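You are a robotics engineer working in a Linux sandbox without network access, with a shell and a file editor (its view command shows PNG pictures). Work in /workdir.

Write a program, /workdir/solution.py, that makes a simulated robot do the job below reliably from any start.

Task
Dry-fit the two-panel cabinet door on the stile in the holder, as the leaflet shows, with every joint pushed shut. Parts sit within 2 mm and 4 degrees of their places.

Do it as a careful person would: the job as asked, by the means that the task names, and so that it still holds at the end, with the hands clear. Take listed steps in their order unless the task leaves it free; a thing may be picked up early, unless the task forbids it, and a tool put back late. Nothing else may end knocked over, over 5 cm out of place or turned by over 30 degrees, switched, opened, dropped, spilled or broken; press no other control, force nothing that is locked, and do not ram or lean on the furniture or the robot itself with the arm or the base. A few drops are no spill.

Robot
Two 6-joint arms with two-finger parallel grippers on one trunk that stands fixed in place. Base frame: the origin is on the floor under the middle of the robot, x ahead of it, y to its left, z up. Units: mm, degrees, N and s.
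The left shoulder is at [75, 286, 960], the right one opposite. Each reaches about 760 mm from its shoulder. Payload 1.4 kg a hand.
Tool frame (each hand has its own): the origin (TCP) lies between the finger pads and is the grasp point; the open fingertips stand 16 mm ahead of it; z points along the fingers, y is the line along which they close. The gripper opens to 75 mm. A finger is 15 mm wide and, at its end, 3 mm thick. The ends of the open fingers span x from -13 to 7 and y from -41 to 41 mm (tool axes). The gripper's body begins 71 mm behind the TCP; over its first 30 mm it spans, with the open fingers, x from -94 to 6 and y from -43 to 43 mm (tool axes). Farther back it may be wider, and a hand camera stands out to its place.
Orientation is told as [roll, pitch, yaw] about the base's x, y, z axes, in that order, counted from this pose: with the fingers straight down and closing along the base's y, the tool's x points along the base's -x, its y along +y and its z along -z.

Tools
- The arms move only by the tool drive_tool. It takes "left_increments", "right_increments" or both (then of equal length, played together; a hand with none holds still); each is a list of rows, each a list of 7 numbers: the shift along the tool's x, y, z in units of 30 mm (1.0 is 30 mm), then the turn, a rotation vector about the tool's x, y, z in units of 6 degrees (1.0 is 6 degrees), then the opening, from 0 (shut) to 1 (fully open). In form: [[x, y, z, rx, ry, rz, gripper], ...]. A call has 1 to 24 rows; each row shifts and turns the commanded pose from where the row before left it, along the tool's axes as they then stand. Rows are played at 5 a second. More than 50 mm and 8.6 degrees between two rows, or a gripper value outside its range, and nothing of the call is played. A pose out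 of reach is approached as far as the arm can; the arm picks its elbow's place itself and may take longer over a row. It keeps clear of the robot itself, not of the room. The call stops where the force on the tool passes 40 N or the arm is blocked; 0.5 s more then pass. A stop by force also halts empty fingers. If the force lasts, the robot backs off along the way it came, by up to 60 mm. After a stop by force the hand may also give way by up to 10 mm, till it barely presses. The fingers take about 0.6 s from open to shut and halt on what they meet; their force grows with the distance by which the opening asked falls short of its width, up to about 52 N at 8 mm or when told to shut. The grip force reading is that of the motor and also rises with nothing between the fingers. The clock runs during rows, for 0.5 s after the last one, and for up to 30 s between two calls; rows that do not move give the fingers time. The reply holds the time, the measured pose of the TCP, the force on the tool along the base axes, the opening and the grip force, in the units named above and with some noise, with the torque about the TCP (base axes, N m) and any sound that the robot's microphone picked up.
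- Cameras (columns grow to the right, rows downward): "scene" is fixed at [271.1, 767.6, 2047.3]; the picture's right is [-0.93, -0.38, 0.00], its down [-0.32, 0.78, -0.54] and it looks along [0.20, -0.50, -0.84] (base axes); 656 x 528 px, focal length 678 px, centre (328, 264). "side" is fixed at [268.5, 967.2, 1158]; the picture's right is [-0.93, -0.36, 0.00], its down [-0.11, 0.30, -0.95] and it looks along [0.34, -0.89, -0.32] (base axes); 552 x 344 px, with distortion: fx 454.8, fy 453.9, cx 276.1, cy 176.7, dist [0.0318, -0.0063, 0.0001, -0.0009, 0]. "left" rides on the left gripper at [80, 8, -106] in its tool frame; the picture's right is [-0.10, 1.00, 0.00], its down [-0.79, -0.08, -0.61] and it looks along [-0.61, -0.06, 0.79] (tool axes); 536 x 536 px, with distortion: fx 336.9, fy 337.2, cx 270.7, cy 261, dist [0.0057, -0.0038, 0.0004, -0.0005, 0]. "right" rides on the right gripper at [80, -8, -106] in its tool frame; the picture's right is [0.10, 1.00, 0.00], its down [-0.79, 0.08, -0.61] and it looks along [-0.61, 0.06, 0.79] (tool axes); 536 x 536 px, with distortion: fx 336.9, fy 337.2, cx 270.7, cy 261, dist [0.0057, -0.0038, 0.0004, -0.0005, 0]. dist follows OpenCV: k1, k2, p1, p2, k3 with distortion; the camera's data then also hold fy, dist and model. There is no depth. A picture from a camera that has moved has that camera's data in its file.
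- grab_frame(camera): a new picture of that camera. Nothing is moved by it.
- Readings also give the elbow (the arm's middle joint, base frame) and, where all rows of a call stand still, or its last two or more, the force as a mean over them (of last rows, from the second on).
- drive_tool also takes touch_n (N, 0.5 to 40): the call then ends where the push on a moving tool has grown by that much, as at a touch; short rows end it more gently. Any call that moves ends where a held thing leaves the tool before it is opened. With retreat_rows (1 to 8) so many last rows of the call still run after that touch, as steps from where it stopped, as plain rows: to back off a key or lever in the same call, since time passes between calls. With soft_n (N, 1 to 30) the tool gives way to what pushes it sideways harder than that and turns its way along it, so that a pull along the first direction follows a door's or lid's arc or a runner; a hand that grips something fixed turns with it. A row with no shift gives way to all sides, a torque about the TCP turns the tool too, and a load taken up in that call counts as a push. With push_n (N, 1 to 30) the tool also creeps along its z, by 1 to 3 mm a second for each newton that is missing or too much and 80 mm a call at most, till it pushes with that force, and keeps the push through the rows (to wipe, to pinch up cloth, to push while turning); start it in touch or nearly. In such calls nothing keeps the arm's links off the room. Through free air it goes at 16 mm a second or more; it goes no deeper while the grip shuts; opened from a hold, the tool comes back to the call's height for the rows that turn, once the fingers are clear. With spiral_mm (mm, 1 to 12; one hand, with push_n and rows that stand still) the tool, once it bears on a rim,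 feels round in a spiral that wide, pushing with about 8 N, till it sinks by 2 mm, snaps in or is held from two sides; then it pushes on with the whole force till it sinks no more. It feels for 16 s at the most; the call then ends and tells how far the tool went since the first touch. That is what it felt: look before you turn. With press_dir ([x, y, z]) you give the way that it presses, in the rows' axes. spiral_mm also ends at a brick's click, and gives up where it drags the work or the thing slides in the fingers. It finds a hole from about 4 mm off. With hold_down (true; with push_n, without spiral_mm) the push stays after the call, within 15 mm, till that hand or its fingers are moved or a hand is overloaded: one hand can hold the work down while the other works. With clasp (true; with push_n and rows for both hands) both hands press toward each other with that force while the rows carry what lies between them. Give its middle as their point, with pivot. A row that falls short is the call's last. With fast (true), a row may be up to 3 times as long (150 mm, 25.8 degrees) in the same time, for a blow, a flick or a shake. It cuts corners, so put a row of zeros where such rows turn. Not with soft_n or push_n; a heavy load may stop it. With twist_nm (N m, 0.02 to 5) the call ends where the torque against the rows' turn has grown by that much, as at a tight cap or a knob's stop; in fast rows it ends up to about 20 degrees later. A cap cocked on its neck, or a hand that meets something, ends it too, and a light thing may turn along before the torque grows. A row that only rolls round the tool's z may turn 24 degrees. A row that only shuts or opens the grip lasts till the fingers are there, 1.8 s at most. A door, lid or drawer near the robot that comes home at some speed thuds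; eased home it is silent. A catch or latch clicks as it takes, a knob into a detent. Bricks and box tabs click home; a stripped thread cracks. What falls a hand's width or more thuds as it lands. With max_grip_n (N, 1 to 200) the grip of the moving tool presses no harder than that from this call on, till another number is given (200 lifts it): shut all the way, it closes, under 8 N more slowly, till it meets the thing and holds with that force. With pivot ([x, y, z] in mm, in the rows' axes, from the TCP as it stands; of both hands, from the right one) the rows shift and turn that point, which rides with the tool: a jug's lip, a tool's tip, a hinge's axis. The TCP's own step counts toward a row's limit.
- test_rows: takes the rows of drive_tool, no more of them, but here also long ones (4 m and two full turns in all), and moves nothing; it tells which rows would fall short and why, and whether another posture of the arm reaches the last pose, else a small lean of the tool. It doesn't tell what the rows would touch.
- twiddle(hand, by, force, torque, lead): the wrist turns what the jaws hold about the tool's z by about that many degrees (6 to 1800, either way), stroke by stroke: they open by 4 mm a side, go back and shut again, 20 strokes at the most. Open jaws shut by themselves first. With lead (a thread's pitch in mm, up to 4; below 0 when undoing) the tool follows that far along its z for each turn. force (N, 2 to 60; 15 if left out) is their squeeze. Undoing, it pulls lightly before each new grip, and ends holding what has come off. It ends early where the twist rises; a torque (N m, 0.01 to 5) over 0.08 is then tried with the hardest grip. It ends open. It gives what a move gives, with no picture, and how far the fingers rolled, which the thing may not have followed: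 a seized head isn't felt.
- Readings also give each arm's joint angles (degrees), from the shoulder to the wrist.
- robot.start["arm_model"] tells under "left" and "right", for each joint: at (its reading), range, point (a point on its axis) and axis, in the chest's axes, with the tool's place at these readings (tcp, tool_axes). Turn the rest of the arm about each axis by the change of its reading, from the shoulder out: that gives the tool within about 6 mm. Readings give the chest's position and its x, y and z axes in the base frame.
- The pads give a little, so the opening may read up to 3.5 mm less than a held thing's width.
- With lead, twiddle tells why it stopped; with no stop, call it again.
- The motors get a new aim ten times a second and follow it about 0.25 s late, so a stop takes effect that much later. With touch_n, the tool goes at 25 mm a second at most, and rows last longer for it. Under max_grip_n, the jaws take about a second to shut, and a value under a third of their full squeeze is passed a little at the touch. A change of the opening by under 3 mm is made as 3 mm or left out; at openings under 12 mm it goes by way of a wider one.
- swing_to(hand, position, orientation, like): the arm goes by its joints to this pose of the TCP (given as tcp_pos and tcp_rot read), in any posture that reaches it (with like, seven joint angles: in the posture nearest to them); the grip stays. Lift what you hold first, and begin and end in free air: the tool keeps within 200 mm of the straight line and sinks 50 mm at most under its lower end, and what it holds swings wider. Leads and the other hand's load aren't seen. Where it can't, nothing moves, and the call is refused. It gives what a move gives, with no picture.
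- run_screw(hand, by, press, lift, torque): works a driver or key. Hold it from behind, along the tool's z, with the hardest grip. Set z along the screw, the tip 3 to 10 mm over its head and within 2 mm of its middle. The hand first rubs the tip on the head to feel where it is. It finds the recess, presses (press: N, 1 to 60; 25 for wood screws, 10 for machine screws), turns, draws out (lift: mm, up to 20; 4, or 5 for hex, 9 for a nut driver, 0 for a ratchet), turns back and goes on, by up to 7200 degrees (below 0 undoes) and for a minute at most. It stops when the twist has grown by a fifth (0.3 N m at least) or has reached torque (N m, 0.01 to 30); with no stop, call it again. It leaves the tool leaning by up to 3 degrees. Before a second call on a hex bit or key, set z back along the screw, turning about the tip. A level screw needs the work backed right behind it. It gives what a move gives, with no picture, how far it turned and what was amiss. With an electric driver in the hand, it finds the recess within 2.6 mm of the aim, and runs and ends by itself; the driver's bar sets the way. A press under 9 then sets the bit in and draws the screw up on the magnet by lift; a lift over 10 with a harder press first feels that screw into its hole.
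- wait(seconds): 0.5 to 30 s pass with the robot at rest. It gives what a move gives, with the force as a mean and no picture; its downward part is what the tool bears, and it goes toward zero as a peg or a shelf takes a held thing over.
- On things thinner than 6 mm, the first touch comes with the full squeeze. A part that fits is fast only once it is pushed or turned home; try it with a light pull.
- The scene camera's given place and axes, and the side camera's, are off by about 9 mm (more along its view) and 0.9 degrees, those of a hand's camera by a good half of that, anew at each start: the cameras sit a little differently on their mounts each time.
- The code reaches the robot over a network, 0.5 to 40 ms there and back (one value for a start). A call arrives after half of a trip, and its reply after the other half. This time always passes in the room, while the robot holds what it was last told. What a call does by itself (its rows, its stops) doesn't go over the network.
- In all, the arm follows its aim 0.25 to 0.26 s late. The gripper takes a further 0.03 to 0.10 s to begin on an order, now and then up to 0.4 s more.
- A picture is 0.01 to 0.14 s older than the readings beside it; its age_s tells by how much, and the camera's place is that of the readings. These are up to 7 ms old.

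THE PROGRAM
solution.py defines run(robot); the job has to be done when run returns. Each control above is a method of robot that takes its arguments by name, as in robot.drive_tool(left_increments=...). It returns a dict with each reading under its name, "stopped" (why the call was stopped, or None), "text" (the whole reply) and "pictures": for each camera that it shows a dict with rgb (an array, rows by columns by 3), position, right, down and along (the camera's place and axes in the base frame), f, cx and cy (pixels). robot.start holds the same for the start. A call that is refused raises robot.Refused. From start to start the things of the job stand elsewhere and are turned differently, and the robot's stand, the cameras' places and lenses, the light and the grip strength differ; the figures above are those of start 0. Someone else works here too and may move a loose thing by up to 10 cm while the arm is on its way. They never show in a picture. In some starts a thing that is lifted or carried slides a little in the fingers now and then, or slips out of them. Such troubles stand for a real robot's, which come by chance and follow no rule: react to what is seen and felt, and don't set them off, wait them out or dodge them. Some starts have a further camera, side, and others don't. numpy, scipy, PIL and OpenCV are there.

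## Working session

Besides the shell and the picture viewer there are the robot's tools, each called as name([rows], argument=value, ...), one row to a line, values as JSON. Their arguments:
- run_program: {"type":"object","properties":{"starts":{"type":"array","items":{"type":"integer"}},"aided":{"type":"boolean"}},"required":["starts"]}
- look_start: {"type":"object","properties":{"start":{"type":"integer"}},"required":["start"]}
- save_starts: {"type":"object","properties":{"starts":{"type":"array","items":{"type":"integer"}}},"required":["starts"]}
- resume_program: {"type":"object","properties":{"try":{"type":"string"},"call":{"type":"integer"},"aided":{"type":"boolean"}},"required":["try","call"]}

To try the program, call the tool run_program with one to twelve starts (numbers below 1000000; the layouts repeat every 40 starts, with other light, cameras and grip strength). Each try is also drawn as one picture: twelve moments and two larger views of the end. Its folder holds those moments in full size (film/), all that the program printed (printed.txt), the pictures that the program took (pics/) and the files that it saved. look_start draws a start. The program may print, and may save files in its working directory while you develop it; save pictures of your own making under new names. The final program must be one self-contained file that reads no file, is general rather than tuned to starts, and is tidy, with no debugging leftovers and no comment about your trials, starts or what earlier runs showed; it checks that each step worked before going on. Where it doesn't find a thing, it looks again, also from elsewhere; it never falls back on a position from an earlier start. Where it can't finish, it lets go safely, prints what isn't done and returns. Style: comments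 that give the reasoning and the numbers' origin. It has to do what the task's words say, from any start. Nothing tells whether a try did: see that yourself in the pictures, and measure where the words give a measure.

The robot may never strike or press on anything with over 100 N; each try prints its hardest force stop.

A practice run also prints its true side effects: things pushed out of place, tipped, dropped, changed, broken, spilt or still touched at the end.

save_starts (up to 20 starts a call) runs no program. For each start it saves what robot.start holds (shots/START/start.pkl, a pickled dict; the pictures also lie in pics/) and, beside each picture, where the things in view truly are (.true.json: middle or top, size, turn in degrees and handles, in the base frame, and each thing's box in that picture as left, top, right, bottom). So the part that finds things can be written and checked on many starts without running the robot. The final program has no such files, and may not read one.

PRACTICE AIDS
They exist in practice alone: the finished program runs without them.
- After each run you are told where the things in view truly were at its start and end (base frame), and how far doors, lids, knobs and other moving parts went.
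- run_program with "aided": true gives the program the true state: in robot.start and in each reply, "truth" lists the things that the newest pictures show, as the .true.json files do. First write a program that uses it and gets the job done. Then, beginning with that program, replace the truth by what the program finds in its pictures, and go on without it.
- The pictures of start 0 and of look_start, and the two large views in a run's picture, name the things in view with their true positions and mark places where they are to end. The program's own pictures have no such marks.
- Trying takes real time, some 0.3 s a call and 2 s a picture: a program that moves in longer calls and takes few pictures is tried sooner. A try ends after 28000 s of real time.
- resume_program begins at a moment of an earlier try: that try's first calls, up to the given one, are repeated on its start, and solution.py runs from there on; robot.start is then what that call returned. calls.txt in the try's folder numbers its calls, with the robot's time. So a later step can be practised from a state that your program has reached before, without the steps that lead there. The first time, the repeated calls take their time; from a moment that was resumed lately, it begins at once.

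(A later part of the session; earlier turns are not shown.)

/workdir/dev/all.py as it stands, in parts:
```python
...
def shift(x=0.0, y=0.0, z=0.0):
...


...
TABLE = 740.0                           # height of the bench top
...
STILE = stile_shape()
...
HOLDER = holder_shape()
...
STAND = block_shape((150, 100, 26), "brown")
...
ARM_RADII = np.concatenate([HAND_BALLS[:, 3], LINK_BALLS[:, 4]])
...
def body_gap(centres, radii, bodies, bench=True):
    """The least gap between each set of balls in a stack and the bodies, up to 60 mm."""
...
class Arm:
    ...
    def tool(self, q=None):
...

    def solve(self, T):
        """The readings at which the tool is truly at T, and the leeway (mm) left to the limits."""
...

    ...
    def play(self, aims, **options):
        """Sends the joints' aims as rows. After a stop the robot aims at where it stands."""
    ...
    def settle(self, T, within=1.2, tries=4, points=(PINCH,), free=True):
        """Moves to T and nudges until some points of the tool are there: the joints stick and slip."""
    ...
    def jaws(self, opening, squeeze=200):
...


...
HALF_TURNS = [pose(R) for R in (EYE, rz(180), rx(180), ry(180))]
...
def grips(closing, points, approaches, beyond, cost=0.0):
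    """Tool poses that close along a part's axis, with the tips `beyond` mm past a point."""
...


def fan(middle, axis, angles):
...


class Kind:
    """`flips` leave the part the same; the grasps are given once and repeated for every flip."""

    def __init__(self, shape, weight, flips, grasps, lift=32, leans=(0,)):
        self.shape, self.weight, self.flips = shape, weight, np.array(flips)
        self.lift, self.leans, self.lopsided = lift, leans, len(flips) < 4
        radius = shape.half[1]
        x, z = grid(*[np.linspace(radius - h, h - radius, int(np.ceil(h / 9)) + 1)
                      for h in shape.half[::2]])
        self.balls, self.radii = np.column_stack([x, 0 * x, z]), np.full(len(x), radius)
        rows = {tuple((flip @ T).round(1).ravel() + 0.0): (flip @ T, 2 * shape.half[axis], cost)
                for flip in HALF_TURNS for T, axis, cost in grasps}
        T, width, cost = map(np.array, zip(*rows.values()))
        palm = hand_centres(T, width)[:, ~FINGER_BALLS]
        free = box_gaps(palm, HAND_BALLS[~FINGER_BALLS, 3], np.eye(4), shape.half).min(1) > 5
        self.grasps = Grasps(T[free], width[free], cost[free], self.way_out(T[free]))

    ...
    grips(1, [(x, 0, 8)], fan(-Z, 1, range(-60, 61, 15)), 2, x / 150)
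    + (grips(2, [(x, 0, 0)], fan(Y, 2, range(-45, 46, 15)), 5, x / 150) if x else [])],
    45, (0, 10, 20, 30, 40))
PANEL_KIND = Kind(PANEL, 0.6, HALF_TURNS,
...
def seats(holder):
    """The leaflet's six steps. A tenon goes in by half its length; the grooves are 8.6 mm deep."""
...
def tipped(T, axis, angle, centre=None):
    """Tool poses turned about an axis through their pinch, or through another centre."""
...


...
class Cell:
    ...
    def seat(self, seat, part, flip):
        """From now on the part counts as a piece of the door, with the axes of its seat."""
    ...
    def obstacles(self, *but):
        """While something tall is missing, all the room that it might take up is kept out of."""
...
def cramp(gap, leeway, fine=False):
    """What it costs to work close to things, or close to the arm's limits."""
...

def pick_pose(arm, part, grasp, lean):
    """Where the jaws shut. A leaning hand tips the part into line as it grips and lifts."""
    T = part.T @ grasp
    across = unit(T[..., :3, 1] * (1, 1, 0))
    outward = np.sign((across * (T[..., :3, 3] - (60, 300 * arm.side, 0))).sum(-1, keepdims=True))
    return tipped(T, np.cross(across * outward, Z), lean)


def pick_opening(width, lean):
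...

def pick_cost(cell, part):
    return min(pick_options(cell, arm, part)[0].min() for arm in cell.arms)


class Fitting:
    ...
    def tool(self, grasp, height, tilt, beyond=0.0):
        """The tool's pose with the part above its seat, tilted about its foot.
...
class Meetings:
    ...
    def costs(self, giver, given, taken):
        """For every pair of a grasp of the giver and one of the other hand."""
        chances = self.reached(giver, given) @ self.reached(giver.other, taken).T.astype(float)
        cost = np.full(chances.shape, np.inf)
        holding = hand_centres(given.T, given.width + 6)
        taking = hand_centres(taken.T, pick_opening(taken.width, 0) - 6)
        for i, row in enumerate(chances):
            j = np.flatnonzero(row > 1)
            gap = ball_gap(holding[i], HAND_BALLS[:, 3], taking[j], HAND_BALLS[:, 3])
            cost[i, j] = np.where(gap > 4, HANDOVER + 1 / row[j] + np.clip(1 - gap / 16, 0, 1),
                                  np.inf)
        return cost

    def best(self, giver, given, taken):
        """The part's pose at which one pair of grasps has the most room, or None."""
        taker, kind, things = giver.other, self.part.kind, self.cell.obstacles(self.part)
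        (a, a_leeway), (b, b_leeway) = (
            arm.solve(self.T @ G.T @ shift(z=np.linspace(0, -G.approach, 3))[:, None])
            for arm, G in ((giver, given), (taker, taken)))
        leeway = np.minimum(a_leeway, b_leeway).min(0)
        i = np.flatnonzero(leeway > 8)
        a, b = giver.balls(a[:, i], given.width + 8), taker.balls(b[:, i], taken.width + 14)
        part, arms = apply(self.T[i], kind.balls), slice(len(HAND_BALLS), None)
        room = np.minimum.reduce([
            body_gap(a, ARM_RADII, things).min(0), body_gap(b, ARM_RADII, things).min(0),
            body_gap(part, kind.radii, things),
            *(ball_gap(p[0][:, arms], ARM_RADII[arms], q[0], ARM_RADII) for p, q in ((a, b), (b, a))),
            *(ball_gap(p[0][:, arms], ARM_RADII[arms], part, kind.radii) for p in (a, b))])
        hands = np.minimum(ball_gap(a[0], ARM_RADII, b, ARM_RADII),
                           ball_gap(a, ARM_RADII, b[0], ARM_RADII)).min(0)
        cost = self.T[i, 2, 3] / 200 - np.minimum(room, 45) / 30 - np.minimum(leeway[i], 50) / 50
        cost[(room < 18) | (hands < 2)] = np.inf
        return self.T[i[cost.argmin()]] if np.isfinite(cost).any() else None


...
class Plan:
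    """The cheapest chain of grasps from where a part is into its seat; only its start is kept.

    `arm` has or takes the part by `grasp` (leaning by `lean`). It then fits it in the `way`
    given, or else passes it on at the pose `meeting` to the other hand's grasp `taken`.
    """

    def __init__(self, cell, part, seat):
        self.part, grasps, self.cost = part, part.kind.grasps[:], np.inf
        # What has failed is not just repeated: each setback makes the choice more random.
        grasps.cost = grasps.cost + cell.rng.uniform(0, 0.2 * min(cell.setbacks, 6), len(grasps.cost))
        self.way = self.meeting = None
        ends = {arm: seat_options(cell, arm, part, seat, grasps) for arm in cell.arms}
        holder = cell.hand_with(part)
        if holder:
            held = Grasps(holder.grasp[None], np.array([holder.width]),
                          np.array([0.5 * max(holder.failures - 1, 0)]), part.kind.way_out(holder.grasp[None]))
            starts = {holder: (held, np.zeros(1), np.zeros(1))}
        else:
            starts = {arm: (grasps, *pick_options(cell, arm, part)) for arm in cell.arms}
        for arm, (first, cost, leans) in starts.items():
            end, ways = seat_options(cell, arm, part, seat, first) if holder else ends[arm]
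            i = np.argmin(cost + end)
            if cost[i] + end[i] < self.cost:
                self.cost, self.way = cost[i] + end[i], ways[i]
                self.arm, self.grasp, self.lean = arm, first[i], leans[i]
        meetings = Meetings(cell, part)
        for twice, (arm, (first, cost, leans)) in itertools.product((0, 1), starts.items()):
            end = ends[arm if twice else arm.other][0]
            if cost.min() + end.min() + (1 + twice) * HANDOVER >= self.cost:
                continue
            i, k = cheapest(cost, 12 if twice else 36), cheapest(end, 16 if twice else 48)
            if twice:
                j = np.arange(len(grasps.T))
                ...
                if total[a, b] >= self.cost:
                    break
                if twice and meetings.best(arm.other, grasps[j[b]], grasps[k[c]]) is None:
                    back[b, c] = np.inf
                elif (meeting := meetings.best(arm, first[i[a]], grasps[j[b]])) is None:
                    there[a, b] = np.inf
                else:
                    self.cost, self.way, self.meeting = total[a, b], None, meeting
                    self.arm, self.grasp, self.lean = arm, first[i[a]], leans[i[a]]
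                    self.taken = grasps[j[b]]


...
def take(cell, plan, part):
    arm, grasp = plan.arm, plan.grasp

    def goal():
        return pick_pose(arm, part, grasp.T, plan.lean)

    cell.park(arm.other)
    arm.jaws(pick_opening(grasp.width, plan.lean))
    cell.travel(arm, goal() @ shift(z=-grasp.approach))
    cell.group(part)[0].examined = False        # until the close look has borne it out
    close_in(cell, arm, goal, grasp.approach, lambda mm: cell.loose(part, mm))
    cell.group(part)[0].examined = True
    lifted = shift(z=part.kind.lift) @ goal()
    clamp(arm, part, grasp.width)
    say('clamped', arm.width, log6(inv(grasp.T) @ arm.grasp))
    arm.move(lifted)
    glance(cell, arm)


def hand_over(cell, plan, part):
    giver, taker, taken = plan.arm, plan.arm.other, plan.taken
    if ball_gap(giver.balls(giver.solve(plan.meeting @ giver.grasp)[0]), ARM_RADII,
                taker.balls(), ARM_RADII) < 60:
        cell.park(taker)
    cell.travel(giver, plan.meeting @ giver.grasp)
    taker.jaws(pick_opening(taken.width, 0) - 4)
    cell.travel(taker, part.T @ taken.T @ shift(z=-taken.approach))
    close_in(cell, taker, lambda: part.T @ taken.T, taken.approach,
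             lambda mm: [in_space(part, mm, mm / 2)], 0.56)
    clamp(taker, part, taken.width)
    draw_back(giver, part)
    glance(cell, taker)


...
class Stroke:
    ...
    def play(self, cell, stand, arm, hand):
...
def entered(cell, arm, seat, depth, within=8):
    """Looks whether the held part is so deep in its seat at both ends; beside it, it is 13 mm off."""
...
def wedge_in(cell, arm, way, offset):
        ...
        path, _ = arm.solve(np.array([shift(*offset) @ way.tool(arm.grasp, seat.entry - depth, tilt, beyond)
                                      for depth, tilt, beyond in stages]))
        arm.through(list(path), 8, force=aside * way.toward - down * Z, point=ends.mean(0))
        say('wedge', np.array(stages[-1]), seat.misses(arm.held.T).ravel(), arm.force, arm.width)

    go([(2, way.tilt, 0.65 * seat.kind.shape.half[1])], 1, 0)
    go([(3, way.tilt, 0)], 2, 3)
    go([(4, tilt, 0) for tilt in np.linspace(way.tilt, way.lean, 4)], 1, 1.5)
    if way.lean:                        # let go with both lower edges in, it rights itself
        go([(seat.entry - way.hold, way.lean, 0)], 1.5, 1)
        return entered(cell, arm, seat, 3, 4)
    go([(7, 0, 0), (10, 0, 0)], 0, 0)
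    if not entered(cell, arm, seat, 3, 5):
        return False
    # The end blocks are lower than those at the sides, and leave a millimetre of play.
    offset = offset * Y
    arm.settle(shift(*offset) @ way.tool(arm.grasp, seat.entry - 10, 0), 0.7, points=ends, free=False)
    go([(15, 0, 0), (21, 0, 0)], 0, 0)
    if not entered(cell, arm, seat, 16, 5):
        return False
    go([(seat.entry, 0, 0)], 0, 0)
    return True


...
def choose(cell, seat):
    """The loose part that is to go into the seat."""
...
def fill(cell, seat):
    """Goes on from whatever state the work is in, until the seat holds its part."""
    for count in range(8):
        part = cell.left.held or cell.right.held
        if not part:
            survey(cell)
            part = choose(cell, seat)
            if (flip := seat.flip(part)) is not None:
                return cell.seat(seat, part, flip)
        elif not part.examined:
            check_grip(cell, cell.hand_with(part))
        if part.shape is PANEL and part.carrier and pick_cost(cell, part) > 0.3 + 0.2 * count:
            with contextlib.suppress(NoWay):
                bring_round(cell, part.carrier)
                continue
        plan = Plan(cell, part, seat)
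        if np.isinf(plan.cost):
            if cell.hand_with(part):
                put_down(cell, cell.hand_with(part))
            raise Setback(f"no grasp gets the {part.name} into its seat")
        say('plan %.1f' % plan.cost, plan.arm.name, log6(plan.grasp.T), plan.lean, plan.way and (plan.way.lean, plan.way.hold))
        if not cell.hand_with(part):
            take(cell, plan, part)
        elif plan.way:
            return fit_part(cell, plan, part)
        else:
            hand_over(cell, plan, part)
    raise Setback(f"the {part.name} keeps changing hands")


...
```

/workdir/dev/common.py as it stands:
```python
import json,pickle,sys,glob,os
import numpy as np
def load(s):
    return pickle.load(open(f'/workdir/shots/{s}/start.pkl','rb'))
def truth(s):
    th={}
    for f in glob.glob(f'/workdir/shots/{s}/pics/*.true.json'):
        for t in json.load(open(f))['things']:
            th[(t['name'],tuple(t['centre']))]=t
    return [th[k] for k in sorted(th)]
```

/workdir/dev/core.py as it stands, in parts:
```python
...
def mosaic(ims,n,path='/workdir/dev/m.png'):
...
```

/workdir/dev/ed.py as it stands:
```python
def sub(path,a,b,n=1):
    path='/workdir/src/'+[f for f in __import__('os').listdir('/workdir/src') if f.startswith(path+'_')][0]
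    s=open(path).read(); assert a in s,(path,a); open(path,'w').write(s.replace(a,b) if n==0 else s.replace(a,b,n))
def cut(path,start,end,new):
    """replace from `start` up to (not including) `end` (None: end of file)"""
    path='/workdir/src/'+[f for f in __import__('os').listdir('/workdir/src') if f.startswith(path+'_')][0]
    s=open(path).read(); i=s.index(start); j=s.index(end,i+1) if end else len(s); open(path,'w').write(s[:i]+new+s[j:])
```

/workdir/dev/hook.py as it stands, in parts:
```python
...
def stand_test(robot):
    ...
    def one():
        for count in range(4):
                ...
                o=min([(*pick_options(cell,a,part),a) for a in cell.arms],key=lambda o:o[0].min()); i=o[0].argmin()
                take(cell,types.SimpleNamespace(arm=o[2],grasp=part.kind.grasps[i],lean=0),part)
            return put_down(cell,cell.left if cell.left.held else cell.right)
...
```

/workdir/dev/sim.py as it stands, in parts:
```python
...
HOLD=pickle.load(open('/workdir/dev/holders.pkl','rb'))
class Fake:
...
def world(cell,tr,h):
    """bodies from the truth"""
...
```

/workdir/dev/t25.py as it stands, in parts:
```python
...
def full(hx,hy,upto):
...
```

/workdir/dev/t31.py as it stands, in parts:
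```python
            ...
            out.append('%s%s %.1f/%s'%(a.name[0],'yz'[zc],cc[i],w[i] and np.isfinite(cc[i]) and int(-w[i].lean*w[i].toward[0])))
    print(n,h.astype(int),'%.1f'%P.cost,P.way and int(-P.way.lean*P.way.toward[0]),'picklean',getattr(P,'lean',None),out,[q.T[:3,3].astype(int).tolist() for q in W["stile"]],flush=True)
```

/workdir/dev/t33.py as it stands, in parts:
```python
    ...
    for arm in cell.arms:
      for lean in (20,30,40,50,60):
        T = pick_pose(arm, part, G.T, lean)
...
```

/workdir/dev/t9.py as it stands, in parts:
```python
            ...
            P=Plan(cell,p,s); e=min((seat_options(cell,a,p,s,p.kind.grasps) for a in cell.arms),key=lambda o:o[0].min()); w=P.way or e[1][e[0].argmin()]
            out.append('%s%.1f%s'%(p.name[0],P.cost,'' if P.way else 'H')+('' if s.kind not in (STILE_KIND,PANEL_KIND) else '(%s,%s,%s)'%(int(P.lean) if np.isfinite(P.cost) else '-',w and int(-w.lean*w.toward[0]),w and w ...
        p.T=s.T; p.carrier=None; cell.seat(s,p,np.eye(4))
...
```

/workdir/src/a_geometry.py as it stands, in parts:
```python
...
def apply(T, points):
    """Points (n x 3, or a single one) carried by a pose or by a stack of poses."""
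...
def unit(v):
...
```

```bash
cd /workdir && PYTHONPATH=dev python3 - <<'E'
from ed import *
cut('j','''    if way.lean:                        # let go with both''','''    go([(15, 0, 0), (21, 0, 0)]''','''    depth = min(seat.entry - way.hold, 10)
    go([(7, way.lean, 0), (depth, way.lean, 0)], *(1.5, 1) if way.lean else (0, 0))
    if not entered(cell, arm, seat, 3, 5):
        return False
    # The end blocks are lower than those at the sides, and leave a millimetre of play.
    offset = offset * Y
    arm.settle(shift(*offset) @ way.tool(arm.grasp, seat.entry - depth, way.lean), 0.7, points=ends,
               free=False)
    if way.lean:                        # let go with both lower edges in, it rights itself
        return True
''')
E
sleep 400; cat dev/t9.out | cut -c1-200
```

```text
0 [647 -60] s2.9H(0,-4,21) t2.0H t0.8 t0.7 n0.9 w0.7 n1.9H pinfH(-,23,133) pinfH(-,28,133) t2.8H t1.5 t1.5 s2.2(0,0,14) 10s
1 [597 -10] s4.6(30,8,23) t2.0H t0.7 t0.7 n0.8 w1.8H n1.6H pinfH(-,0,50) pinfH(-,10,133) t2.7H t0.9 t1.5 s2.1(0,0,14) 15s
2 [ 547 -110] s0.1(0,0,0) t0.7 t0.6 t0.6 n0.7 w0.6 n1.0 pinfH(-,0,50) pinfH(-,0,80) t1.6 t0.7 t1.4 s2.1(0,0,14) 16s
3 [497 -60] s0.3(10,0,0) t1.3 t0.6 t0.6 n0.7 w0.6 n1.5H p1.2(0,3,133) p1.1(0,0,100) t1.9 t0.7 t1.3 s2.0(0,0,14) 19s
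4 [547  90] s0.3(0,0,0) t1.9H t0.7 t0.7 n0.8 w0.7 n1.6H p3.0H(0,0,50) pinfH(-,0,80) t1.6 t1.9H t1.5 s2.1(0,0,14) 18s
5 [597 -60] s2.6(20,8,23) t2.0H t0.7 t0.7 n0.8 w0.7 n1.7H pinfH(-,0,100) pinfH(-,14,133) t2.7H t0.7 t1.5 s2.1(0,0,14) 15s
6 [647  90] s6.0H(40,-4,21) t2.0H t2.1H t0.8 n1.0 w0.9 n1.9H pinfH(-,28,133) pinfH(-,28,133) t2.7H t2.1H t2.0 s2.2(0,0,14) 9s
7 [597  40] s1.7(0,4,21) t2.0H t0.8 t0.7 n0.7 w0.9 n1.8H p1.2(0,0,20) p1.9(0,14,133) t2.7H t2.0H t1.5 s2.1(0,0,14) 14s
8 [547 -60] s0.5(0,4,21) t1.0 t1.2 t0.6 n0.7 w0.6 n1.5H p1.9H(0,0,50) pinfH(-,0,50) t2.5H t0.7 t1.4 s2.1(0,0,14) 15s
9 [547  40] s1.2(10,0,0) t1.1 t0.8 t0.6 n0.7 w0.7 n1.5H p1.4(0,6,133) p1.1(0,0,80) t2.7H t0.8 t1.4 s2.1(0,0,14) 15s
10 [597  90] s1.7(0,-8,23) t0.7 t0.7 t0.7 n1.0 w1.1 n1.7 pinfH(-,0,100) pinfH(-,0,50) t1.5 t2.0H t1.5 s2.9H(0,0,14) 13s
11 [597  90] s1.9(0,8,23) t2.0H t2.0H t0.7 n0.8 w2.0H n1.6 p2.3(0,18,133) p1.8(0,14,133) t2.7H t2.0H t1.5 s2.1(0,0,14) 14s
12 [547 -10] s0.8(0,0,0) t1.9H t0.7 t0.6 n0.7 w0.6 n1.5H p1.3(0,3,133) p1.4(0,6,133) t2.7H t0.7 t1.4 s2.1(0,0,14) 17s
13 [547  90] s0.8(10,0,0) t0.7 t0.7 t0.7 n0.7 w1.1 n0.9 pinfH(-,0,50) pinfH(-,0,80) t1.4 t2.0H t1.5 s2.1(0,0,14) 17s
14 [647  90] sinfH(-,-8,23) t2.0H t0.8 t0.8 n0.9 w2.2H n3.2H pinfH(-,28,133) pinfH(-,28,133) t1.9 t2.1H t2.0 s2.4(0,0,14) 10s
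15 [597 -60] s1.8(0,8,23) t2.0H t0.7 t0.7 n1.1 w0.7 n1.6H pinfH(-,0,100) pinfH(-,14,133) t2.7H t0.7 t1.5 s2.1(0,0,14) 14s
16 [497 -10] s0.2(10,0,0) t1.9H t0.7 t0.6 n0.7 w0.7 n1.5H pinfH(-,0,20) pinfH(-,0,50) t2.3H t0.7 t1.3 s2.0(0,0,14) 16s
17 [647  90] in t2.1H t2.1H t0.8 n1.6 w2.5H n2.1H pinfH(-,28,133) pinfH(-,28,133) t2.7H t2.2H t2.0 s2.2(0,0,14) 8s
18 [ 497 -110] s0.0(0,0,0) t0.7 t0.6 t0.5 n0.7 w0.6 n1.5H pinfH(-,0,20) pinfH(-,0,20) t1.5 t0.6 t1.3 s2.1(0,0,14) 16s
19 [597  40] s2.1(10,8,23) t2.0H t0.8 t0.7 n2.1 w0.8 n1.9H pinfH(-,0,50) pinfH(-,14,133) t2.7H t2.1H t1.5 s2.1(0,0,14) 14s
20 [547 -60] in t2.0H t0.7 t0.6 n0.7 w0.6 n1.6H p1.7H(0,0,50) p2.4(0,0,133) t2.5H t0.7 t1.4 s2.1(0,0,14) 14s
21 [597  40] s1.7(0,-8,23) t2.0H t0.8 t0.7 n0.8 w1.9H n1.6H pinfH(-,0,50) pinfH(-,14,133) t2.7H t2.0H t1.5 s2.9H(0,0,14) 14s
22 [ 497 -110] s0.0(0,0,0) t1.9H t0.6 t0.5 n0.7 w0.6 n1.5H p1.3H(0,0,20) p1.5H(0,0,20) t1.5 t0.6 t1.3 s2.1(0,0,14) 14s
23 [ 497 -110] s0.7(20,0,0) t1.1 t0.6 t0.5 n0.7 w0.6 n1.5H p1.4H(0,0,20) pinfH(-,0,20) t1.5 t0.6 t1.3 s2.2(0,0,14) 15s
24 [597  40] s1.9(0,8,23) t2.0H t0.8 t0.7 n2.8H w0.7 n1.8H pinfH(-,0,50) pinfH(-,14,133) t2.7H t2.0H t1.5 s2.1(0,0,14) 14s
25 [597  40] sinfH(-,-4,21) t2.0H t0.8 t0.7 n2.1 w1.9H n1.8H p2.8(0,23,133) pinfH(-,14,133) t2.7H t2.0H t1.5 s2.1(0,0,14) 13s
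26 [ 547 -110] s0.5(0,0,0) t2.0H t0.6 t0.6 n0.7 w0.6 n1.5H p2.0H(0,0,50) pinfH(-,0,80) t1.9 t0.7 t1.4 s2.1(0,0,14) 14s
27 [547  90] s3.4H(0,0,0) t1.9 t0.9 t0.7 n0.7 w1.0 n1.6H pinfH(-,0,50) pinfH(-,0,80) t2.7H t2.0H t1.5 s2.1(0,0,14) 16s
28 [547 -60] sinfH(-,0,0) t2.0H t0.7 t0.6 n0.7 w0.6 n1.2 p1.8(0,10,133) pinfH(-,0,50) t2.5H t0.7 t1.4 s2.1(0,0,14) 16s
29 [547 -60] s1.3(10,0,0) t2.0H t0.7 t0.6 n0.8 w0.6 n1.6H pinfH(-,0,50) pinfH(-,0,50) t2.5H t0.7 t1.4 s2.1(0,0,14) 13s
30 [ 547 -110] s0.3(0,0,0) t0.7 t0.6 t0.6 n0.8 w0.6 n1.5H pinfH(-,0,50) pinfH(-,0,80) t1.6 t0.7 t1.4 s2.1(0,0,14) 13s
31 [547 -60] s1.1(10,0,0) t2.0H t0.7 t0.6 n0.7 w0.6 n1.5H p1.8H(0,0,50) pinfH(-,0,50) t2.5H t0.7 t1.4 s2.1(0,0,14) 15s
32 [ 597 -110] s1.4(0,-8,23) t0.8 t0.7 t0.7 n1.8H w1.7H n1.6H pinfH(-,14,133) pinfH(-,0,50) t2.7H t0.7 t1.4 s2.1(0,0,14) 12s
33 [547 -60] s1.3(10,0,0) t0.8 t0.7 t0.6 n0.8 w0.6 n1.5H pinfH(-,0,50) pinfH(-,0,50) t2.5H t0.7 t1.4 s2.1(0,0,14) 15s
34 [547  40] sinfH(-,0,0) t1.0 t0.7 t0.6 n1.3 w0.7 n1.7H p0.9(0,0,20) p1.8(0,14,133) t2.7H t0.8 t1.4 s2.1(0,0,14) 15s
35 [647 -10] in t2.1H t1.0 t0.7 n1.3 w1.2 n1.9H pinfH(-,23,133) pinfH(-,23,133) t2.9H t2.2H t1.5 s2.3(0,0,14) 7s
36 [ 597 -110] in t1.1 t0.7 t0.7 n0.7 w1.2 n1.6H pinfH(-,14,133) pinfH(-,0,50) t2.7H t0.7 t1.4 s2.2(0,0,14) 9s
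37 [647  90] s2.4H(10,-4,21) t2.0H t0.8 t0.8 n1.3 w2.2H n2.3H pinfH(-,28,133) pinfH(-,28,133) t2.9H t2.1H t2.0 s2.2(0,0,14) 8s
38 [647  40] s3.0H(10,-4,21) t2.0H t2.3H t0.7 n1.8 w0.7 n1.8H pinfH(-,23,133) pinfH(-,28,133) t2.8H t2.0H t1.5 s2.2(0,0,14) 9s
39 [547 -10] s0.8(0,0,0) t1.3 t0.7 t0.6 n2.0H w0.6 n1.6H pinfH(-,0,20) pinfH(-,0,100) t2.7H t0.7 t1.4 s2.1(0,0,14) 14s
```

```bash
cd /workdir/dev && sed -i 's/for lean in (20,30,40,50,60)/for lean in (0,10,20,30)/' t33.py && python3 t33.py 28 34 27 | sed 's/np.float64//g' | cut -c1-200; python3 - <<'E'
from sim import *
for n in (14,25,28,34,27,6,1):
    print(n,np.round(HOLD[n][1][:2]),[(t['name'][:6],[int(v) for v in t['centre']],int(t['yaw'])) for t in truth(n) if 'tenon'!=t['name'][-5:] ])
E
```

```text
28 [547. -60.] [ 667. -120.  750.]
left 0 23 gap -44.4 lee 24 {'holder0': (-38.0), 'stile1': (-44.4), 'narrow rail4': (-17.9), 'bench': (-39.0)} 20.0
left 10 23 gap -44.4 lee 24 {'holder0': (-38.0), 'stile1': (-44.4), 'narrow rail4': (-17.9), 'bench': (-39.0)} 20.0
left 20 23 gap -44.4 lee 24 {'holder0': (-38.0), 'stile1': (-44.4), 'narrow rail4': (-17.9), 'bench': (-39.0)} 20.0
left 30 23 gap -44.4 lee 24 {'holder0': (-38.0), 'stile1': (-44.4), 'narrow rail4': (-17.9), 'bench': (-39.6)} 20.0
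right 0 22 gap -45.8 lee 5 {'holder0': (-38.0), 'stile1': (-45.8), 'bench': (-39.0)} 20.0
right 10 26 gap -2.5 lee 5 {'holder0': (0.8), 'bench': (-2.5)} 45.0
right 20 33 gap -8.2 lee 2 {'holder0': (-4.7), 'bench': (-8.2)} 45.0
right 30 39 gap -14.0 lee 7 {'holder0': (-12.5), 'bench': (-14.0)} 45.0
34 [547.  40.] [631.  14. 750.]
left 0 25 gap -46.0 lee 15 {'holder0': (-26.0), 'stile1': (-46.0), 'bench': (-39.0)} 20.0
left 10 25 gap -46.0 lee 2 {'holder0': (-38.0), 'stile1': (-46.0), 'bench': (-39.0)} 20.0
left 20 33 gap -8.3 lee 4 {'holder0': (-8.3), 'bench': (-8.2)} 45.0
left 30 48 gap -14.0 lee 24 {'holder0': (-6.8), 'bench': (-14.0)} 45.0
right 0 24 gap -46.0 lee 17 {'holder0': (-37.4), 'stile1': (-46.0), 'bench': (-39.0)} 20.0
right 10 27 gap -13.9 lee 12 {'holder0': (-13.9), 'bench': (-2.8)} 45.0
right 20 32 gap -9.4 lee 12 {'holder0': (-8.5), 'bench': (-9.4)} 45.0
right 30 36 gap -14.7 lee 14 {'holder0': (-9.9), 'bench': (-14.7)} 45.0
27 [547.  90.] [629. 268. 750.]
left 0 14 gap 3.7 lee 3 {} 45.0
left 10 30 gap -1.4 lee 4 {'holder0': (0.9), 'bench': (-1.4)} 45.0
left 20 35 gap -8.2 lee 43 {'holder0': (-7.4), 'bench': (-8.2)} 45.0
left 30 38 gap -14.0 lee 28 {'bench': (-14.0)} 45.0
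right 0 reach -23.0
right 10 reach -23.0
right 20 reach -23.0
right 30 reach -23.0
14 [647.  90.] [('door p', [625, -224, 818], -82), ('door p', [680, -216, 818], -82), ('door s', [539, 69, 750], -88), ('door s', [806, -200, 762], 75), ('narrow', [472, 319, 750], -71), ('narrow', [628, 565, 750], -115), ('tenon ', [495, -234, 749], -106), ('wide r', [522, 420, 750], -94)]
25 [597.  40.] [('door p', [646, -312, 818], -63), ('door p', [696, -286, 818], -63), ('door s', [419, 37, 750], -89), ('door s', [677, 176, 750], -93), ('narrow', [505, 281, 750], -77), ('narrow', [538, 508, 750], -84), ('tenon ', [502, -283, 749], -97), ('wide r', [545, 384, 750], -96)]
28 [547. -60.] [('door p', [630, -397, 818], -125), ('door p', [676, -429, 818], -125), ('door s', [443, -57, 750], -90), ('door s', [667, -120, 750], 75), ('narrow', [411, 392, 750], -111), ('narrow', [420, 193, 750], -89), ('tenon ', [391, -405, 749], -120), ('wide r', [472, 267, 750], -93)]
34 [547.  40.] [('door p', [581, -335, 818], -58), ('door p', [628, -305, 818], -58), ('door s', [438, 46, 750], -89), ('door s', [631, 14, 750], -95), ('narrow', [484, 294, 750], -86), ('narrow', [546, 493, 750], -83), ('tenon ', [421, -292, 749], -69), ('wide r', [429, 378, 750], -98)]
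27 [548.  90.] [('door p', [656, -185, 818], -89), ('door p', [712, -184, 818], -89), ('door s', [382, 59, 750], -92), ('door s', [629, 268, 750], -70), ('narrow', [362, 335, 750], -91), ('narrow', [372, 524, 750], -78), ('tenon ', [438, -228, 749], -74), ('wide r', [443, 435, 750], -85)]
6 [646.  90.] [('door p', [661, -270, 818], -90), ('door p', [717, -270, 818], -90), ('door s', [440, 58, 750], -93), ('door s', [719, 164, 762], 88), ('narrow', [480, 320, 750], -78), ('narrow', [502, 500, 750], -94), ('tenon ', [484, -251, 749], -85), ('wide r', [510, 423, 750], -84)]
1 [596. -10.] [('door p', [587, -354, 818], -90), ('door p', [643, -354, 818], -90), ('door s', [409, -6, 750], -82), ('door s', [695, -37, 762], -91), ('narrow', [456, 224, 750], -83), ('narrow', [488, 429, 750], -86), ('panel ', [618, -354, 753], -90), ('tenon ', [451, -270, 749], -95), ('wide r', [544, 320, 750], -101)]
```

```bash
cd /workdir/dev && python3 - <<'E'
from sim import *
ims=[cv2.resize(load(n)['pictures']['scene']['rgb'][:,:,::-1],None,fx=1.1,fy=1.1) for n in (14,25,28,34)]
mosaic(ims,2)
E
```

```text
(no output)
```

View /workdir/dev/m.png

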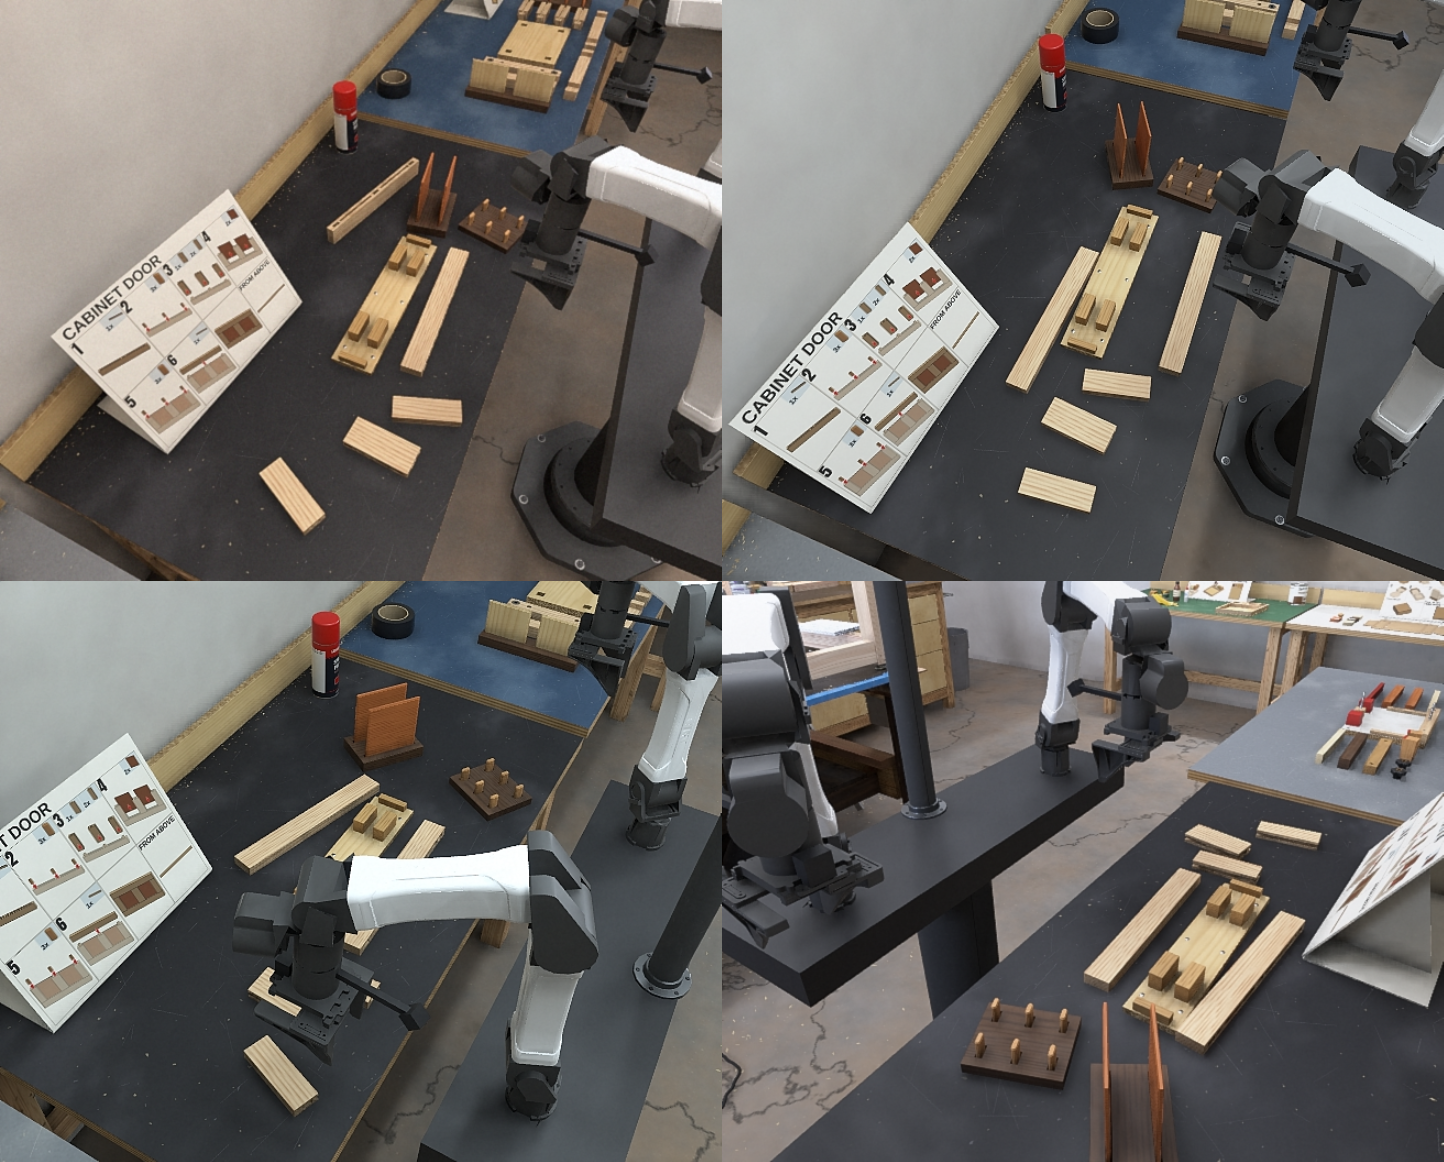

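```bash
cd /workdir && grep -n "pick_pose\|pick_opening\|\.leans\|leans\b\|plan\.lean\|self\.lean" src/*.py dev/hook.py | grep -v "way.lean\|cell.lean" && PYTHONPATH=dev python3 - <<'E'
from ed import *
cut('h','def pick_pose','def pick_cost','''class Approach:
    """How a hand comes to a part, with the jaws `spare` mm wider than that.

    Where it does not reach otherwise it leans toward the robot, or is turned about the vertical
    by a `slant`; the part is then brought into line by being gripped and lifted.
    """

    def __init__(self, lean=0, slant=0, spare=20):
        self.lean, self.slant, self.spare = lean, slant, spare
        self.cost = (lean / 25) ** 2 + abs(slant) / 8 + (slant / 20) ** 2 + max(20 - spare, 0) / 10

    def opening(self, width):
        return np.minimum(width + self.spare, OPEN)

    def pose(self, arm, part, grasp):
        """Where the jaws shut; a fingertip that would dig into the bench is raised."""
        T = part.T @ grasp.T
        across = unit(T[..., :3, 1] * (1, 1, 0))
        outward = np.sign((across * (T[..., :3, 3] - (60, 300 * arm.side, 0))).sum(-1, keepdims=True))
        T = tipped(tipped(T, np.cross(across * outward, Z), self.lean), Z, self.slant)
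        lowest = tip_height(T) - np.abs(T[..., 2, 1]) * (self.opening(grasp.width) / 2 + 3.2)
        return shift(z=np.maximum(TABLE + 1.5 - lowest, 0) * bool(self.lean)) @ T


def tip_height(T):
    """Of the lower corner of a fingertip, midway between the jaws."""
    return apply(T, np.array([(-6, 0, 16), (5, 0, 16)]))[..., 2].min(-1)


IN_LINE = [Approach()]
LEANING = [Approach(lean, 0, 20 + lean / 2) for lean in (10, 20, 30, 40)]
SKEWED = [Approach(lean, slant, spare + abs(slant) / 2) for lean, spare in ((7, 10), (13, 11), (13, 16), (30, 35))
          for slant in (0, -8, 8, -16, 16, -25, 25)]


def pick_options(cell, arm, part):
    """The cost of each grasp for taking the part from where it rests, and the approach it needs."""
    grasps, top = part.kind.grasps, apply(part.T, part.shape.vertices)[:, 2].max()
    best, approaches = np.full(len(grasps.T), np.inf), np.full(len(grasps.T), None)
    for approach in IN_LINE + (LEANING + SKEWED) * (part.kind is STILE_KIND):
        if approach.cost > best.min() + 2:
            continue
        T = approach.pose(arm, part, grasps)
        q, leeway = arm.solve(np.array([T, T @ shift(z=-grasps.approach / 2),
                                        T @ shift(z=-grasps.approach), shift(z=part.kind.lift) @ T]))
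        leeway, cost = leeway.min(0), grasps.cost + approach.cost
        overlap = top - tip_height(T) - np.abs(T[:, 2, 1]) * grasps.width / 2       # of the upper pad
        i = np.flatnonzero((leeway > 1) & (cost < best) & (overlap > 4))
        balls = arm.balls(q[:3, i], approach.opening(grasps.width[i]))
        cost = cost[i] + cramp(body_gap(balls, ARM_RADII, cell.obstacles()).min(0), leeway[i])
        approaches[i[cost < best[i]]] = approach
        best[i] = np.minimum(best[i], cost)
    return best, approaches


''')
sub('h','pick_opening(taken.width, 0) - 6','taken.width + 14')
sub('h','''    `arm` has or takes the part by `grasp` (leaning by `lean`). It then''','''    `arm` has the part by `grasp`, or takes it so after an `approach`. It then''')
sub('h','starts = {holder: (held, np.zeros(1), np.zeros(1))}','starts = {holder: (held, np.zeros(1), [None])}')
sub('h','(first, cost, leans)','(first, cost, approaches)',0)
sub('h','self.arm, self.grasp, self.lean = arm, first[i], leans[i]','self.arm, self.grasp, self.approach = arm, first[i], approaches[i]')
sub('h','self.arm, self.grasp, self.lean = arm, first[i[a]], leans[i[a]]','self.arm, self.grasp, self.approach = arm, first[i[a]], approaches[i[a]]')
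sub('i','return pick_pose(arm, part, grasp.T, plan.lean)','return plan.approach.pose(arm, part, grasp)')
sub('i','arm.jaws(pick_opening(grasp.width, plan.lean))','arm.jaws(plan.approach.opening(grasp.width))')
sub('i','taker.jaws(pick_opening(taken.width, 0) - 4)','taker.jaws(min(taken.width + 16, OPEN))')
sub('l','plan.lean, plan.way and (plan.way.lean, plan.way.hold))','plan.approach and vars(plan.approach), plan.way and (-plan.way.lean * plan.way.toward[0], plan.way.hold))')
sub('f','grasps, lift=32, leans=(0,)):','grasps, lift=32):')
sub('f','self.lift, self.leans, self.lopsided = lift, leans, len(flips) < 4','self.lift, self.lopsided = lift, len(flips) < 4')
sub('f','''    45, (0, 10, 20, 30, 40))''','''    45)''')
sub('f','fan(Y, 2, range(-45, 46, 15)), 5, x / 150)','fan(Y, 2, range(-60, 61, 15)), 5, x / 150)')
E
cd dev; sed -i "s/getattr(P,'lean',None)/np.isfinite(P.cost) and (P.arm.name,P.approach.lean,P.approach.slant,P.approach.spare,log6(P.grasp.T).round()),'%.0fs'%(time.time()-t0)/" t31.py; sed -i 's/int(P.lean)/int(P.approach.lean)/' t9.py; sed -i 's/lean=0),part)/approach=IN_LINE[0]),part)/' hook.py; sed -n 1,100p ../src/a_geometry.py | grep -n "def apply" -A8; python3 t31.py 14 25 28 34 27 6 1 5 38
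```

```text
src/b_shapes.py:147:    """An A3 card that leans back by 30 degrees on a prop; the origin is on the bench."""
src/f_parts.py:25:    def __init__(self, shape, weight, flips, grasps, lift=32, leans=(0,)):
src/f_parts.py:27:        self.lift, self.leans, self.lopsided = lift, leans, len(flips) < 4
src/f_parts.py:187:    # The slot's 0.8 mm of play take a stile that leans by less than 16 degrees; else it topples.
src/g_cell.py:9:ASKEW = 2.5                             # a rail that leans by more degrees has to be set upright
src/g_cell.py:159:        """As above; besides, a part in a tray has 1.5 mm of play, and leans by up to 6 degrees."""
src/g_cell.py:178:        leans = {rail: self.lean(rail) for rail in rails if abs(self.lean(rail)) > ASKEW}
src/g_cell.py:181:            if seat in leans:
src/g_cell.py:182:                seat.part.T = self.door[0].T @ about(22.5 * Z, rx(leans[seat])) @ seat.offset
src/h_plan.py:24:def pick_pose(arm, part, grasp, lean):
src/h_plan.py:32:def pick_opening(width, lean):
src/h_plan.py:39:    best, leans = np.full(len(grasps.T), np.inf), np.zeros(len(grasps.T))
src/h_plan.py:40:    for lean in part.kind.leans:
src/h_plan.py:41:        T = pick_pose(arm, part, grasps.T, lean)
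src/h_plan.py:46:        balls = arm.balls(q[:3, i], pick_opening(grasps.width[i], lean))
src/h_plan.py:48:        leans[i[cost < best[i]]] = lean
src/h_plan.py:50:    return best, leans
src/h_plan.py:61:        self.seat, self.flip, self.lean, self.hold = seat, flip, abs(lean), hold
src/h_plan.py:62:        self.toward = X if lean < 0 else -X     # where it leans
src/h_plan.py:63:        self.tilt = max(self.lean, seat.wedge)  # as it arrives
src/h_plan.py:118:        taking = hand_centres(taken.T, pick_opening(taken.width, 0) - 6)
src/h_plan.py:173:        for arm, (first, cost, leans) in starts.items():
src/h_plan.py:178:                self.arm, self.grasp, self.lean = arm, first[i], leans[i]
src/h_plan.py:180:        for twice, (arm, (first, cost, leans)) in itertools.product((0, 1), starts.items()):
src/h_plan.py:203:                    self.arm, self.grasp, self.lean = arm, first[i[a]], leans[i[a]]
src/i_skills.py:65:        return pick_pose(arm, part, grasp.T, plan.lean)
src/i_skills.py:68:    arm.jaws(pick_opening(grasp.width, plan.lean))
src/i_skills.py:86:    taker.jaws(pick_opening(taken.width, 0) - 4)
src/j_fitting.py:130:    """Rights a part that leans in the mouth of its seat, so that it slides home.
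src/j_fitting.py:321:    A door that leans is first drawn upright, by the friction of a light touch.
src/j_fitting.py:415:    stands 150 mm above where the door leans from, so it may lean by about a degree only.
60:def apply(T, points):
61-    """Points (n x 3, or a single one) carried by a pose or by a stack of poses."""
62-    points = np.asarray(points, float)
63-    if points.ndim == 1:
64-        return T[..., :3, :3] @ points + T[..., :3, 3]
65-    return points @ np.swapaxes(T[..., :3, :3], -1, -2) + T[..., None, :3, 3]
66-
67-
68-def exp6(v):
14 [647  90] inf None picklean False 1s ['ly inf/None', 'lz 1.7/-8', 'ry inf/None', 'rz 1.7/-8'] [[539, 69, 750], [806, -200, 762]]
25 [597  40] inf None picklean False 1s ['ly 1.4/8', 'lz 1.0/-4', 'ry 1.3/4', 'rz 1.0/-4'] [[419, 37, 750], [677, 176, 750]]
28 [547 -60] 3.7 None picklean ('right', 10, 0, 25.0, array([-38., -10.,  -0., -88.,  24., -24.])) 2s ['ly 0.6/0', 'lz 1.7/-8', 'ry 0.2/0', 'rz 1.7/-8'] [[443, -57, 750], [667, -120, 750]]
34 [547  40] 5.2 None picklean ('left', 13, 8, 20.0, array([ -68.,    8.,    0.,  -42.,  101., -101.])) 2s ['ly 0.3/0', 'lz 1.7/-8', 'ry 0.5/0', 'rz 1.7/-8'] [[438, 46, 750], [631, 14, 750]]
27 [547  90] 2.4 -8 picklean ('left', 10, 0, 25.0, array([29., 11., -0., 89., 12., 12.])) 1s ['ly 0.0/0', 'lz 1.3/-8', 'ry 0.9/4', 'rz 1.0/-4'] [[382, 59, 750], [629, 268, 750]]
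6 [647  90] 6.0 None picklean ('left', 40, 0, 40.0, array([-36.,   0.,  22.,   0., 165.,  -0.])) 1s ['ly inf/None', 'lz 1.0/-4', 'ry inf/None', 'rz 1.0/-4'] [[440, 58, 750], [719, 164, 762]]
1 [597 -10] 4.6 8 picklean ('right', 30, 0, 35.0, array([  67.,    0.,   20.,   -0., -150.,   -0.])) 1s ['ly 1.3/8', 'lz 1.0/-4', 'ry 1.6/8', 'rz 1.0/-4'] [[409, -6, 750], [695, -37, 762]]
5 [597 -60] 2.6 8 picklean ('right', 20, 0, 30.0, array([   7.,   -0.,   20.,   -0., -150.,   -0.])) 1s ['ly 1.4/8', 'lz 1.0/-4', 'ry 1.3/8', 'rz 1.0/-4'] [[433, -93, 750], [587, -35, 774]]
38 [647  40] 3.0 None picklean ('left', 10, 0, 25.0, array([ 70.,   0.,  18., 166.,   0., -69.])) 2s ['ly inf/None', 'lz 1.0/-4', 'ry inf/None', 'rz 1.0/-4'] [[449, 53, 750], [700, 250, 762]]
```

```bash
cd /workdir/dev && cat > t33.py <<'E'
from sim import *
import core as C
for n in map(int,sys.argv[1:]):
    cell=Cell(Fake(n)); h=HOLD[n][1]; h=np.round((h[:2]-[-3,-10])/50)*50+[-3,-10]; W=world(cell,truth(n),h)
    for a in cell.arms: a.q=a.parked
    cell.missing=[]; cell.seats=seats(cell.holder); s=cell.seats[0]; part=choose(cell,s)
    part.kind=Kind(STILE,1.5,HALF_TURNS[:2],[g for x in (0,32,60,110,160) for g in grips(1,[(x,0,8)],fan(-Z,1,range(-60,61,15)),2,x/150)+(grips(2,[(x,0,0)],fan(Y,2,range(-60,61,15)),5,x/150) if x else [])],45)
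    G=part.kind.grasps
    if n==14: cell.bodies=[b for b in cell.bodies if b.shape in (HOLDER,STAND) or b is part]+[W['block']]
    print(n,h,part.T[:3,3]); top=apply(part.T, part.shape.vertices)[:, 2].max()
    for arm in cell.arms:
      for ap in [Approach(l,s,11+abs(s)/2+(l>13)*l/2) for l in ((0,13) if n!=14 else (20,30,40,50)) for s in (-35,-25,-16,0,16,25,35)]:
        T = ap.pose(arm, part, G)
        q, leeway = arm.solve(np.array([T, T @ shift(z=-G.approach / 2), T @ shift(z=-G.approach), shift(z=part.kind.lift) @ T]))
        overlap = top - tip_height(T) - np.abs(T[:, 2, 1]) * G.width / 2
        lee=leeway.min(0); lee[(overlap<3)|(tip_height(T)-np.abs(T[:,2,1])*G.width/2<TABLE)|(np.abs(T[:,2,1])>.8)]=-999
        i=np.flatnonzero(lee>1)
        if not len(i):
            if lee.max()>-30: print(arm.name,vars(ap),'reach',lee.max().round())
            continue
        balls=arm.balls(q[:3,i],ap.opening(G.width[i]))
        gaps={b.name+str(k):body_gap(balls,ARM_RADII,[b],bench=False).min(0) for k,b in enumerate(cell.obstacles())}; gaps['bench']=body_gap(balls,ARM_RADII,[]).min(0)
        g=np.min(list(gaps.values()),0); j=(np.minimum(g,1.5)*30+lee[i]).argmax()
        print(arm.name,ap.lean,ap.slant,len(i),'gap %.1f lee %.0f ov %.1f'%(g[j],lee[i[j]],overlap[i[j]]),{k:float(v[j].round(1)) for k,v in gaps.items() if v[j]<3},G.T[i[j],0,3].round(),T[i[j],:3,2])
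E
python3 t33.py 25 14
```

```text
25 [597.  40.] [677. 176. 750.]
left {'lean': 0, 'slant': -35, 'spare': 28.5, 'cost': 7.4375} reach -6.0
left {'lean': 0, 'slant': -25, 'spare': 23.5, 'cost': 4.6875} reach -24.0
left {'lean': 0, 'slant': 25, 'spare': 23.5, 'cost': 4.6875} reach -9.0
left 0 35 3 gap -22.8 lee 2 ov 17.8 {'stile2': -10.3, 'wide rail5': -22.8, 'bench': -2.8} -118.0 [ 0.4 -0.6 -0.7]
left 13 -35 3 gap -0.1 lee 3 ov 4.5 {'holder0': -0.1, 'bench': 1.9} -57.0 [ 0.3  0.1 -0.9]
left 13 -25 2 gap 2.0 lee 10 ov 5.0 {'bench': 2.0} -154.0 [ 0.4  0.4 -0.8]
left {'lean': 13, 'slant': -16, 'spare': 19.0, 'cost': 3.0104} reach -5.0
left {'lean': 13, 'slant': 16, 'spare': 19.0, 'cost': 3.0104} reach 0.0
left 13 25 6 gap 2.4 lee 5 ov 5.0 {'bench': 2.4} -118.0 [ 0.4 -0.6 -0.7]
left 13 35 12 gap 2.2 lee 13 ov 4.5 {'stile2': 2.2, 'bench': 2.4} -168.0 [ 0.5 -0.5 -0.7]
right 0 -35 2 gap -26.0 lee 2 ov 16.8 {'holder0': -23.8, 'stile2': -2.7, 'bench': -26.0} 120.0 [ 0.5  0.7 -0.5]
right 0 -25 1 gap -29.8 lee 8 ov 16.8 {'holder0': -29.8, 'bench': -26.0} 170.0 [ 0.4  0.8 -0.5]
right {'lean': 0, 'slant': -16, 'spare': 19.0, 'cost': 2.74} reach -11.0
right 13 -35 2 gap -29.5 lee 40 ov 4.5 {'holder0': -29.5, 'stile2': 2.7, 'bench': -18.5} 170.0 [ 0.6  0.6 -0.5]
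right 13 -25 2 gap -28.9 lee 30 ov 5.0 {'holder0': -28.9, 'bench': -19.1} 170.0 [ 0.5  0.7 -0.5]
right 13 -16 1 gap -28.4 lee 16 ov 5.5 {'holder0': -28.4, 'bench': -19.6} 170.0 [ 0.4  0.8 -0.5]
right {'lean': 13, 'slant': 0, 'spare': 11.0, 'cost': 1.1704} reach -21.0
14 [647.  90.] [ 806.  -200.   762.5]
right 20 -35 2 gap -3.2 lee 8 ov 15.9 {'bench': -3.2} -172.0 [ 0.8  0.4 -0.5]
right {'lean': 20, 'slant': -25, 'spare': 33.5, 'cost': 5.327500000000001} reach -11.0
right 30 -35 4 gap 7.7 lee 4 ov 13.3 {} -170.0 [ 0.8  0.2 -0.6]
right 30 -25 2 gap -2.2 lee 10 ov 13.8 {'bench': -2.2} -172.0 [ 0.7  0.5 -0.4]
right {'lean': 30, 'slant': -16, 'spare': 34.0, 'cost': 4.08} reach -9.0
right {'lean': 30, 'slant': 35, 'spare': 43.5, 'cost': 8.8775} reach -26.0
right 40 -35 5 gap 4.5 lee 25 ov 11.0 {} -170.0 [ 0.8  0.1 -0.5]
right 40 -25 10 gap 6.1 lee 23 ov 11.0 {} -170.0 [ 0.8  0.2 -0.5]
right 40 -16 9 gap 7.1 lee 15 ov 11.0 {} -170.0 [ 0.8  0.4 -0.5]
right {'lean': 40, 'slant': 0, 'spare': 31.0, 'cost': 2.5600000000000005} reach -6.0
right {'lean': 40, 'slant': 16, 'spare': 39.0, 'cost': 5.200000000000001} reach -11.0
right {'lean': 40, 'slant': 25, 'spare': 43.5, 'cost': 7.2475000000000005} reach -3.0
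right 40 35 2 gap 4.7 lee 3 ov 9.6 {} -156.0 [ 0.7 -0.  -0.7]
right 50 -35 11 gap 2.4 lee 51 ov 5.2 {'bench': 2.4} -172.0 [ 0.9  0.3 -0.3]
right 50 -25 16 gap 2.4 lee 42 ov 7.2 {'bench': 2.4} -172.0 [ 0.9  0.4 -0.3]
right 50 -16 20 gap 2.5 lee 36 ov 8.8 {'bench': 2.5} -170.0 [ 0.8  0.3 -0.5]
right 50 0 14 gap 2.5 lee 25 ov 8.0 {'stile1': 2.5} -167.0 [ 0.8  0.3 -0.6]
right 50 16 12 gap 3.9 lee 22 ov 7.2 {} -156.0 [ 0.7 -0.2 -0.6]
right 50 25 11 gap 2.3 lee 27 ov 7.2 {'bench': 2.3} -153.0 [ 0.7 -0.4 -0.6]
right 50 35 11 gap 2.3 lee 29 ov 5.2 {'bench': 2.3} -153.0 [ 0.8 -0.2 -0.6]
```

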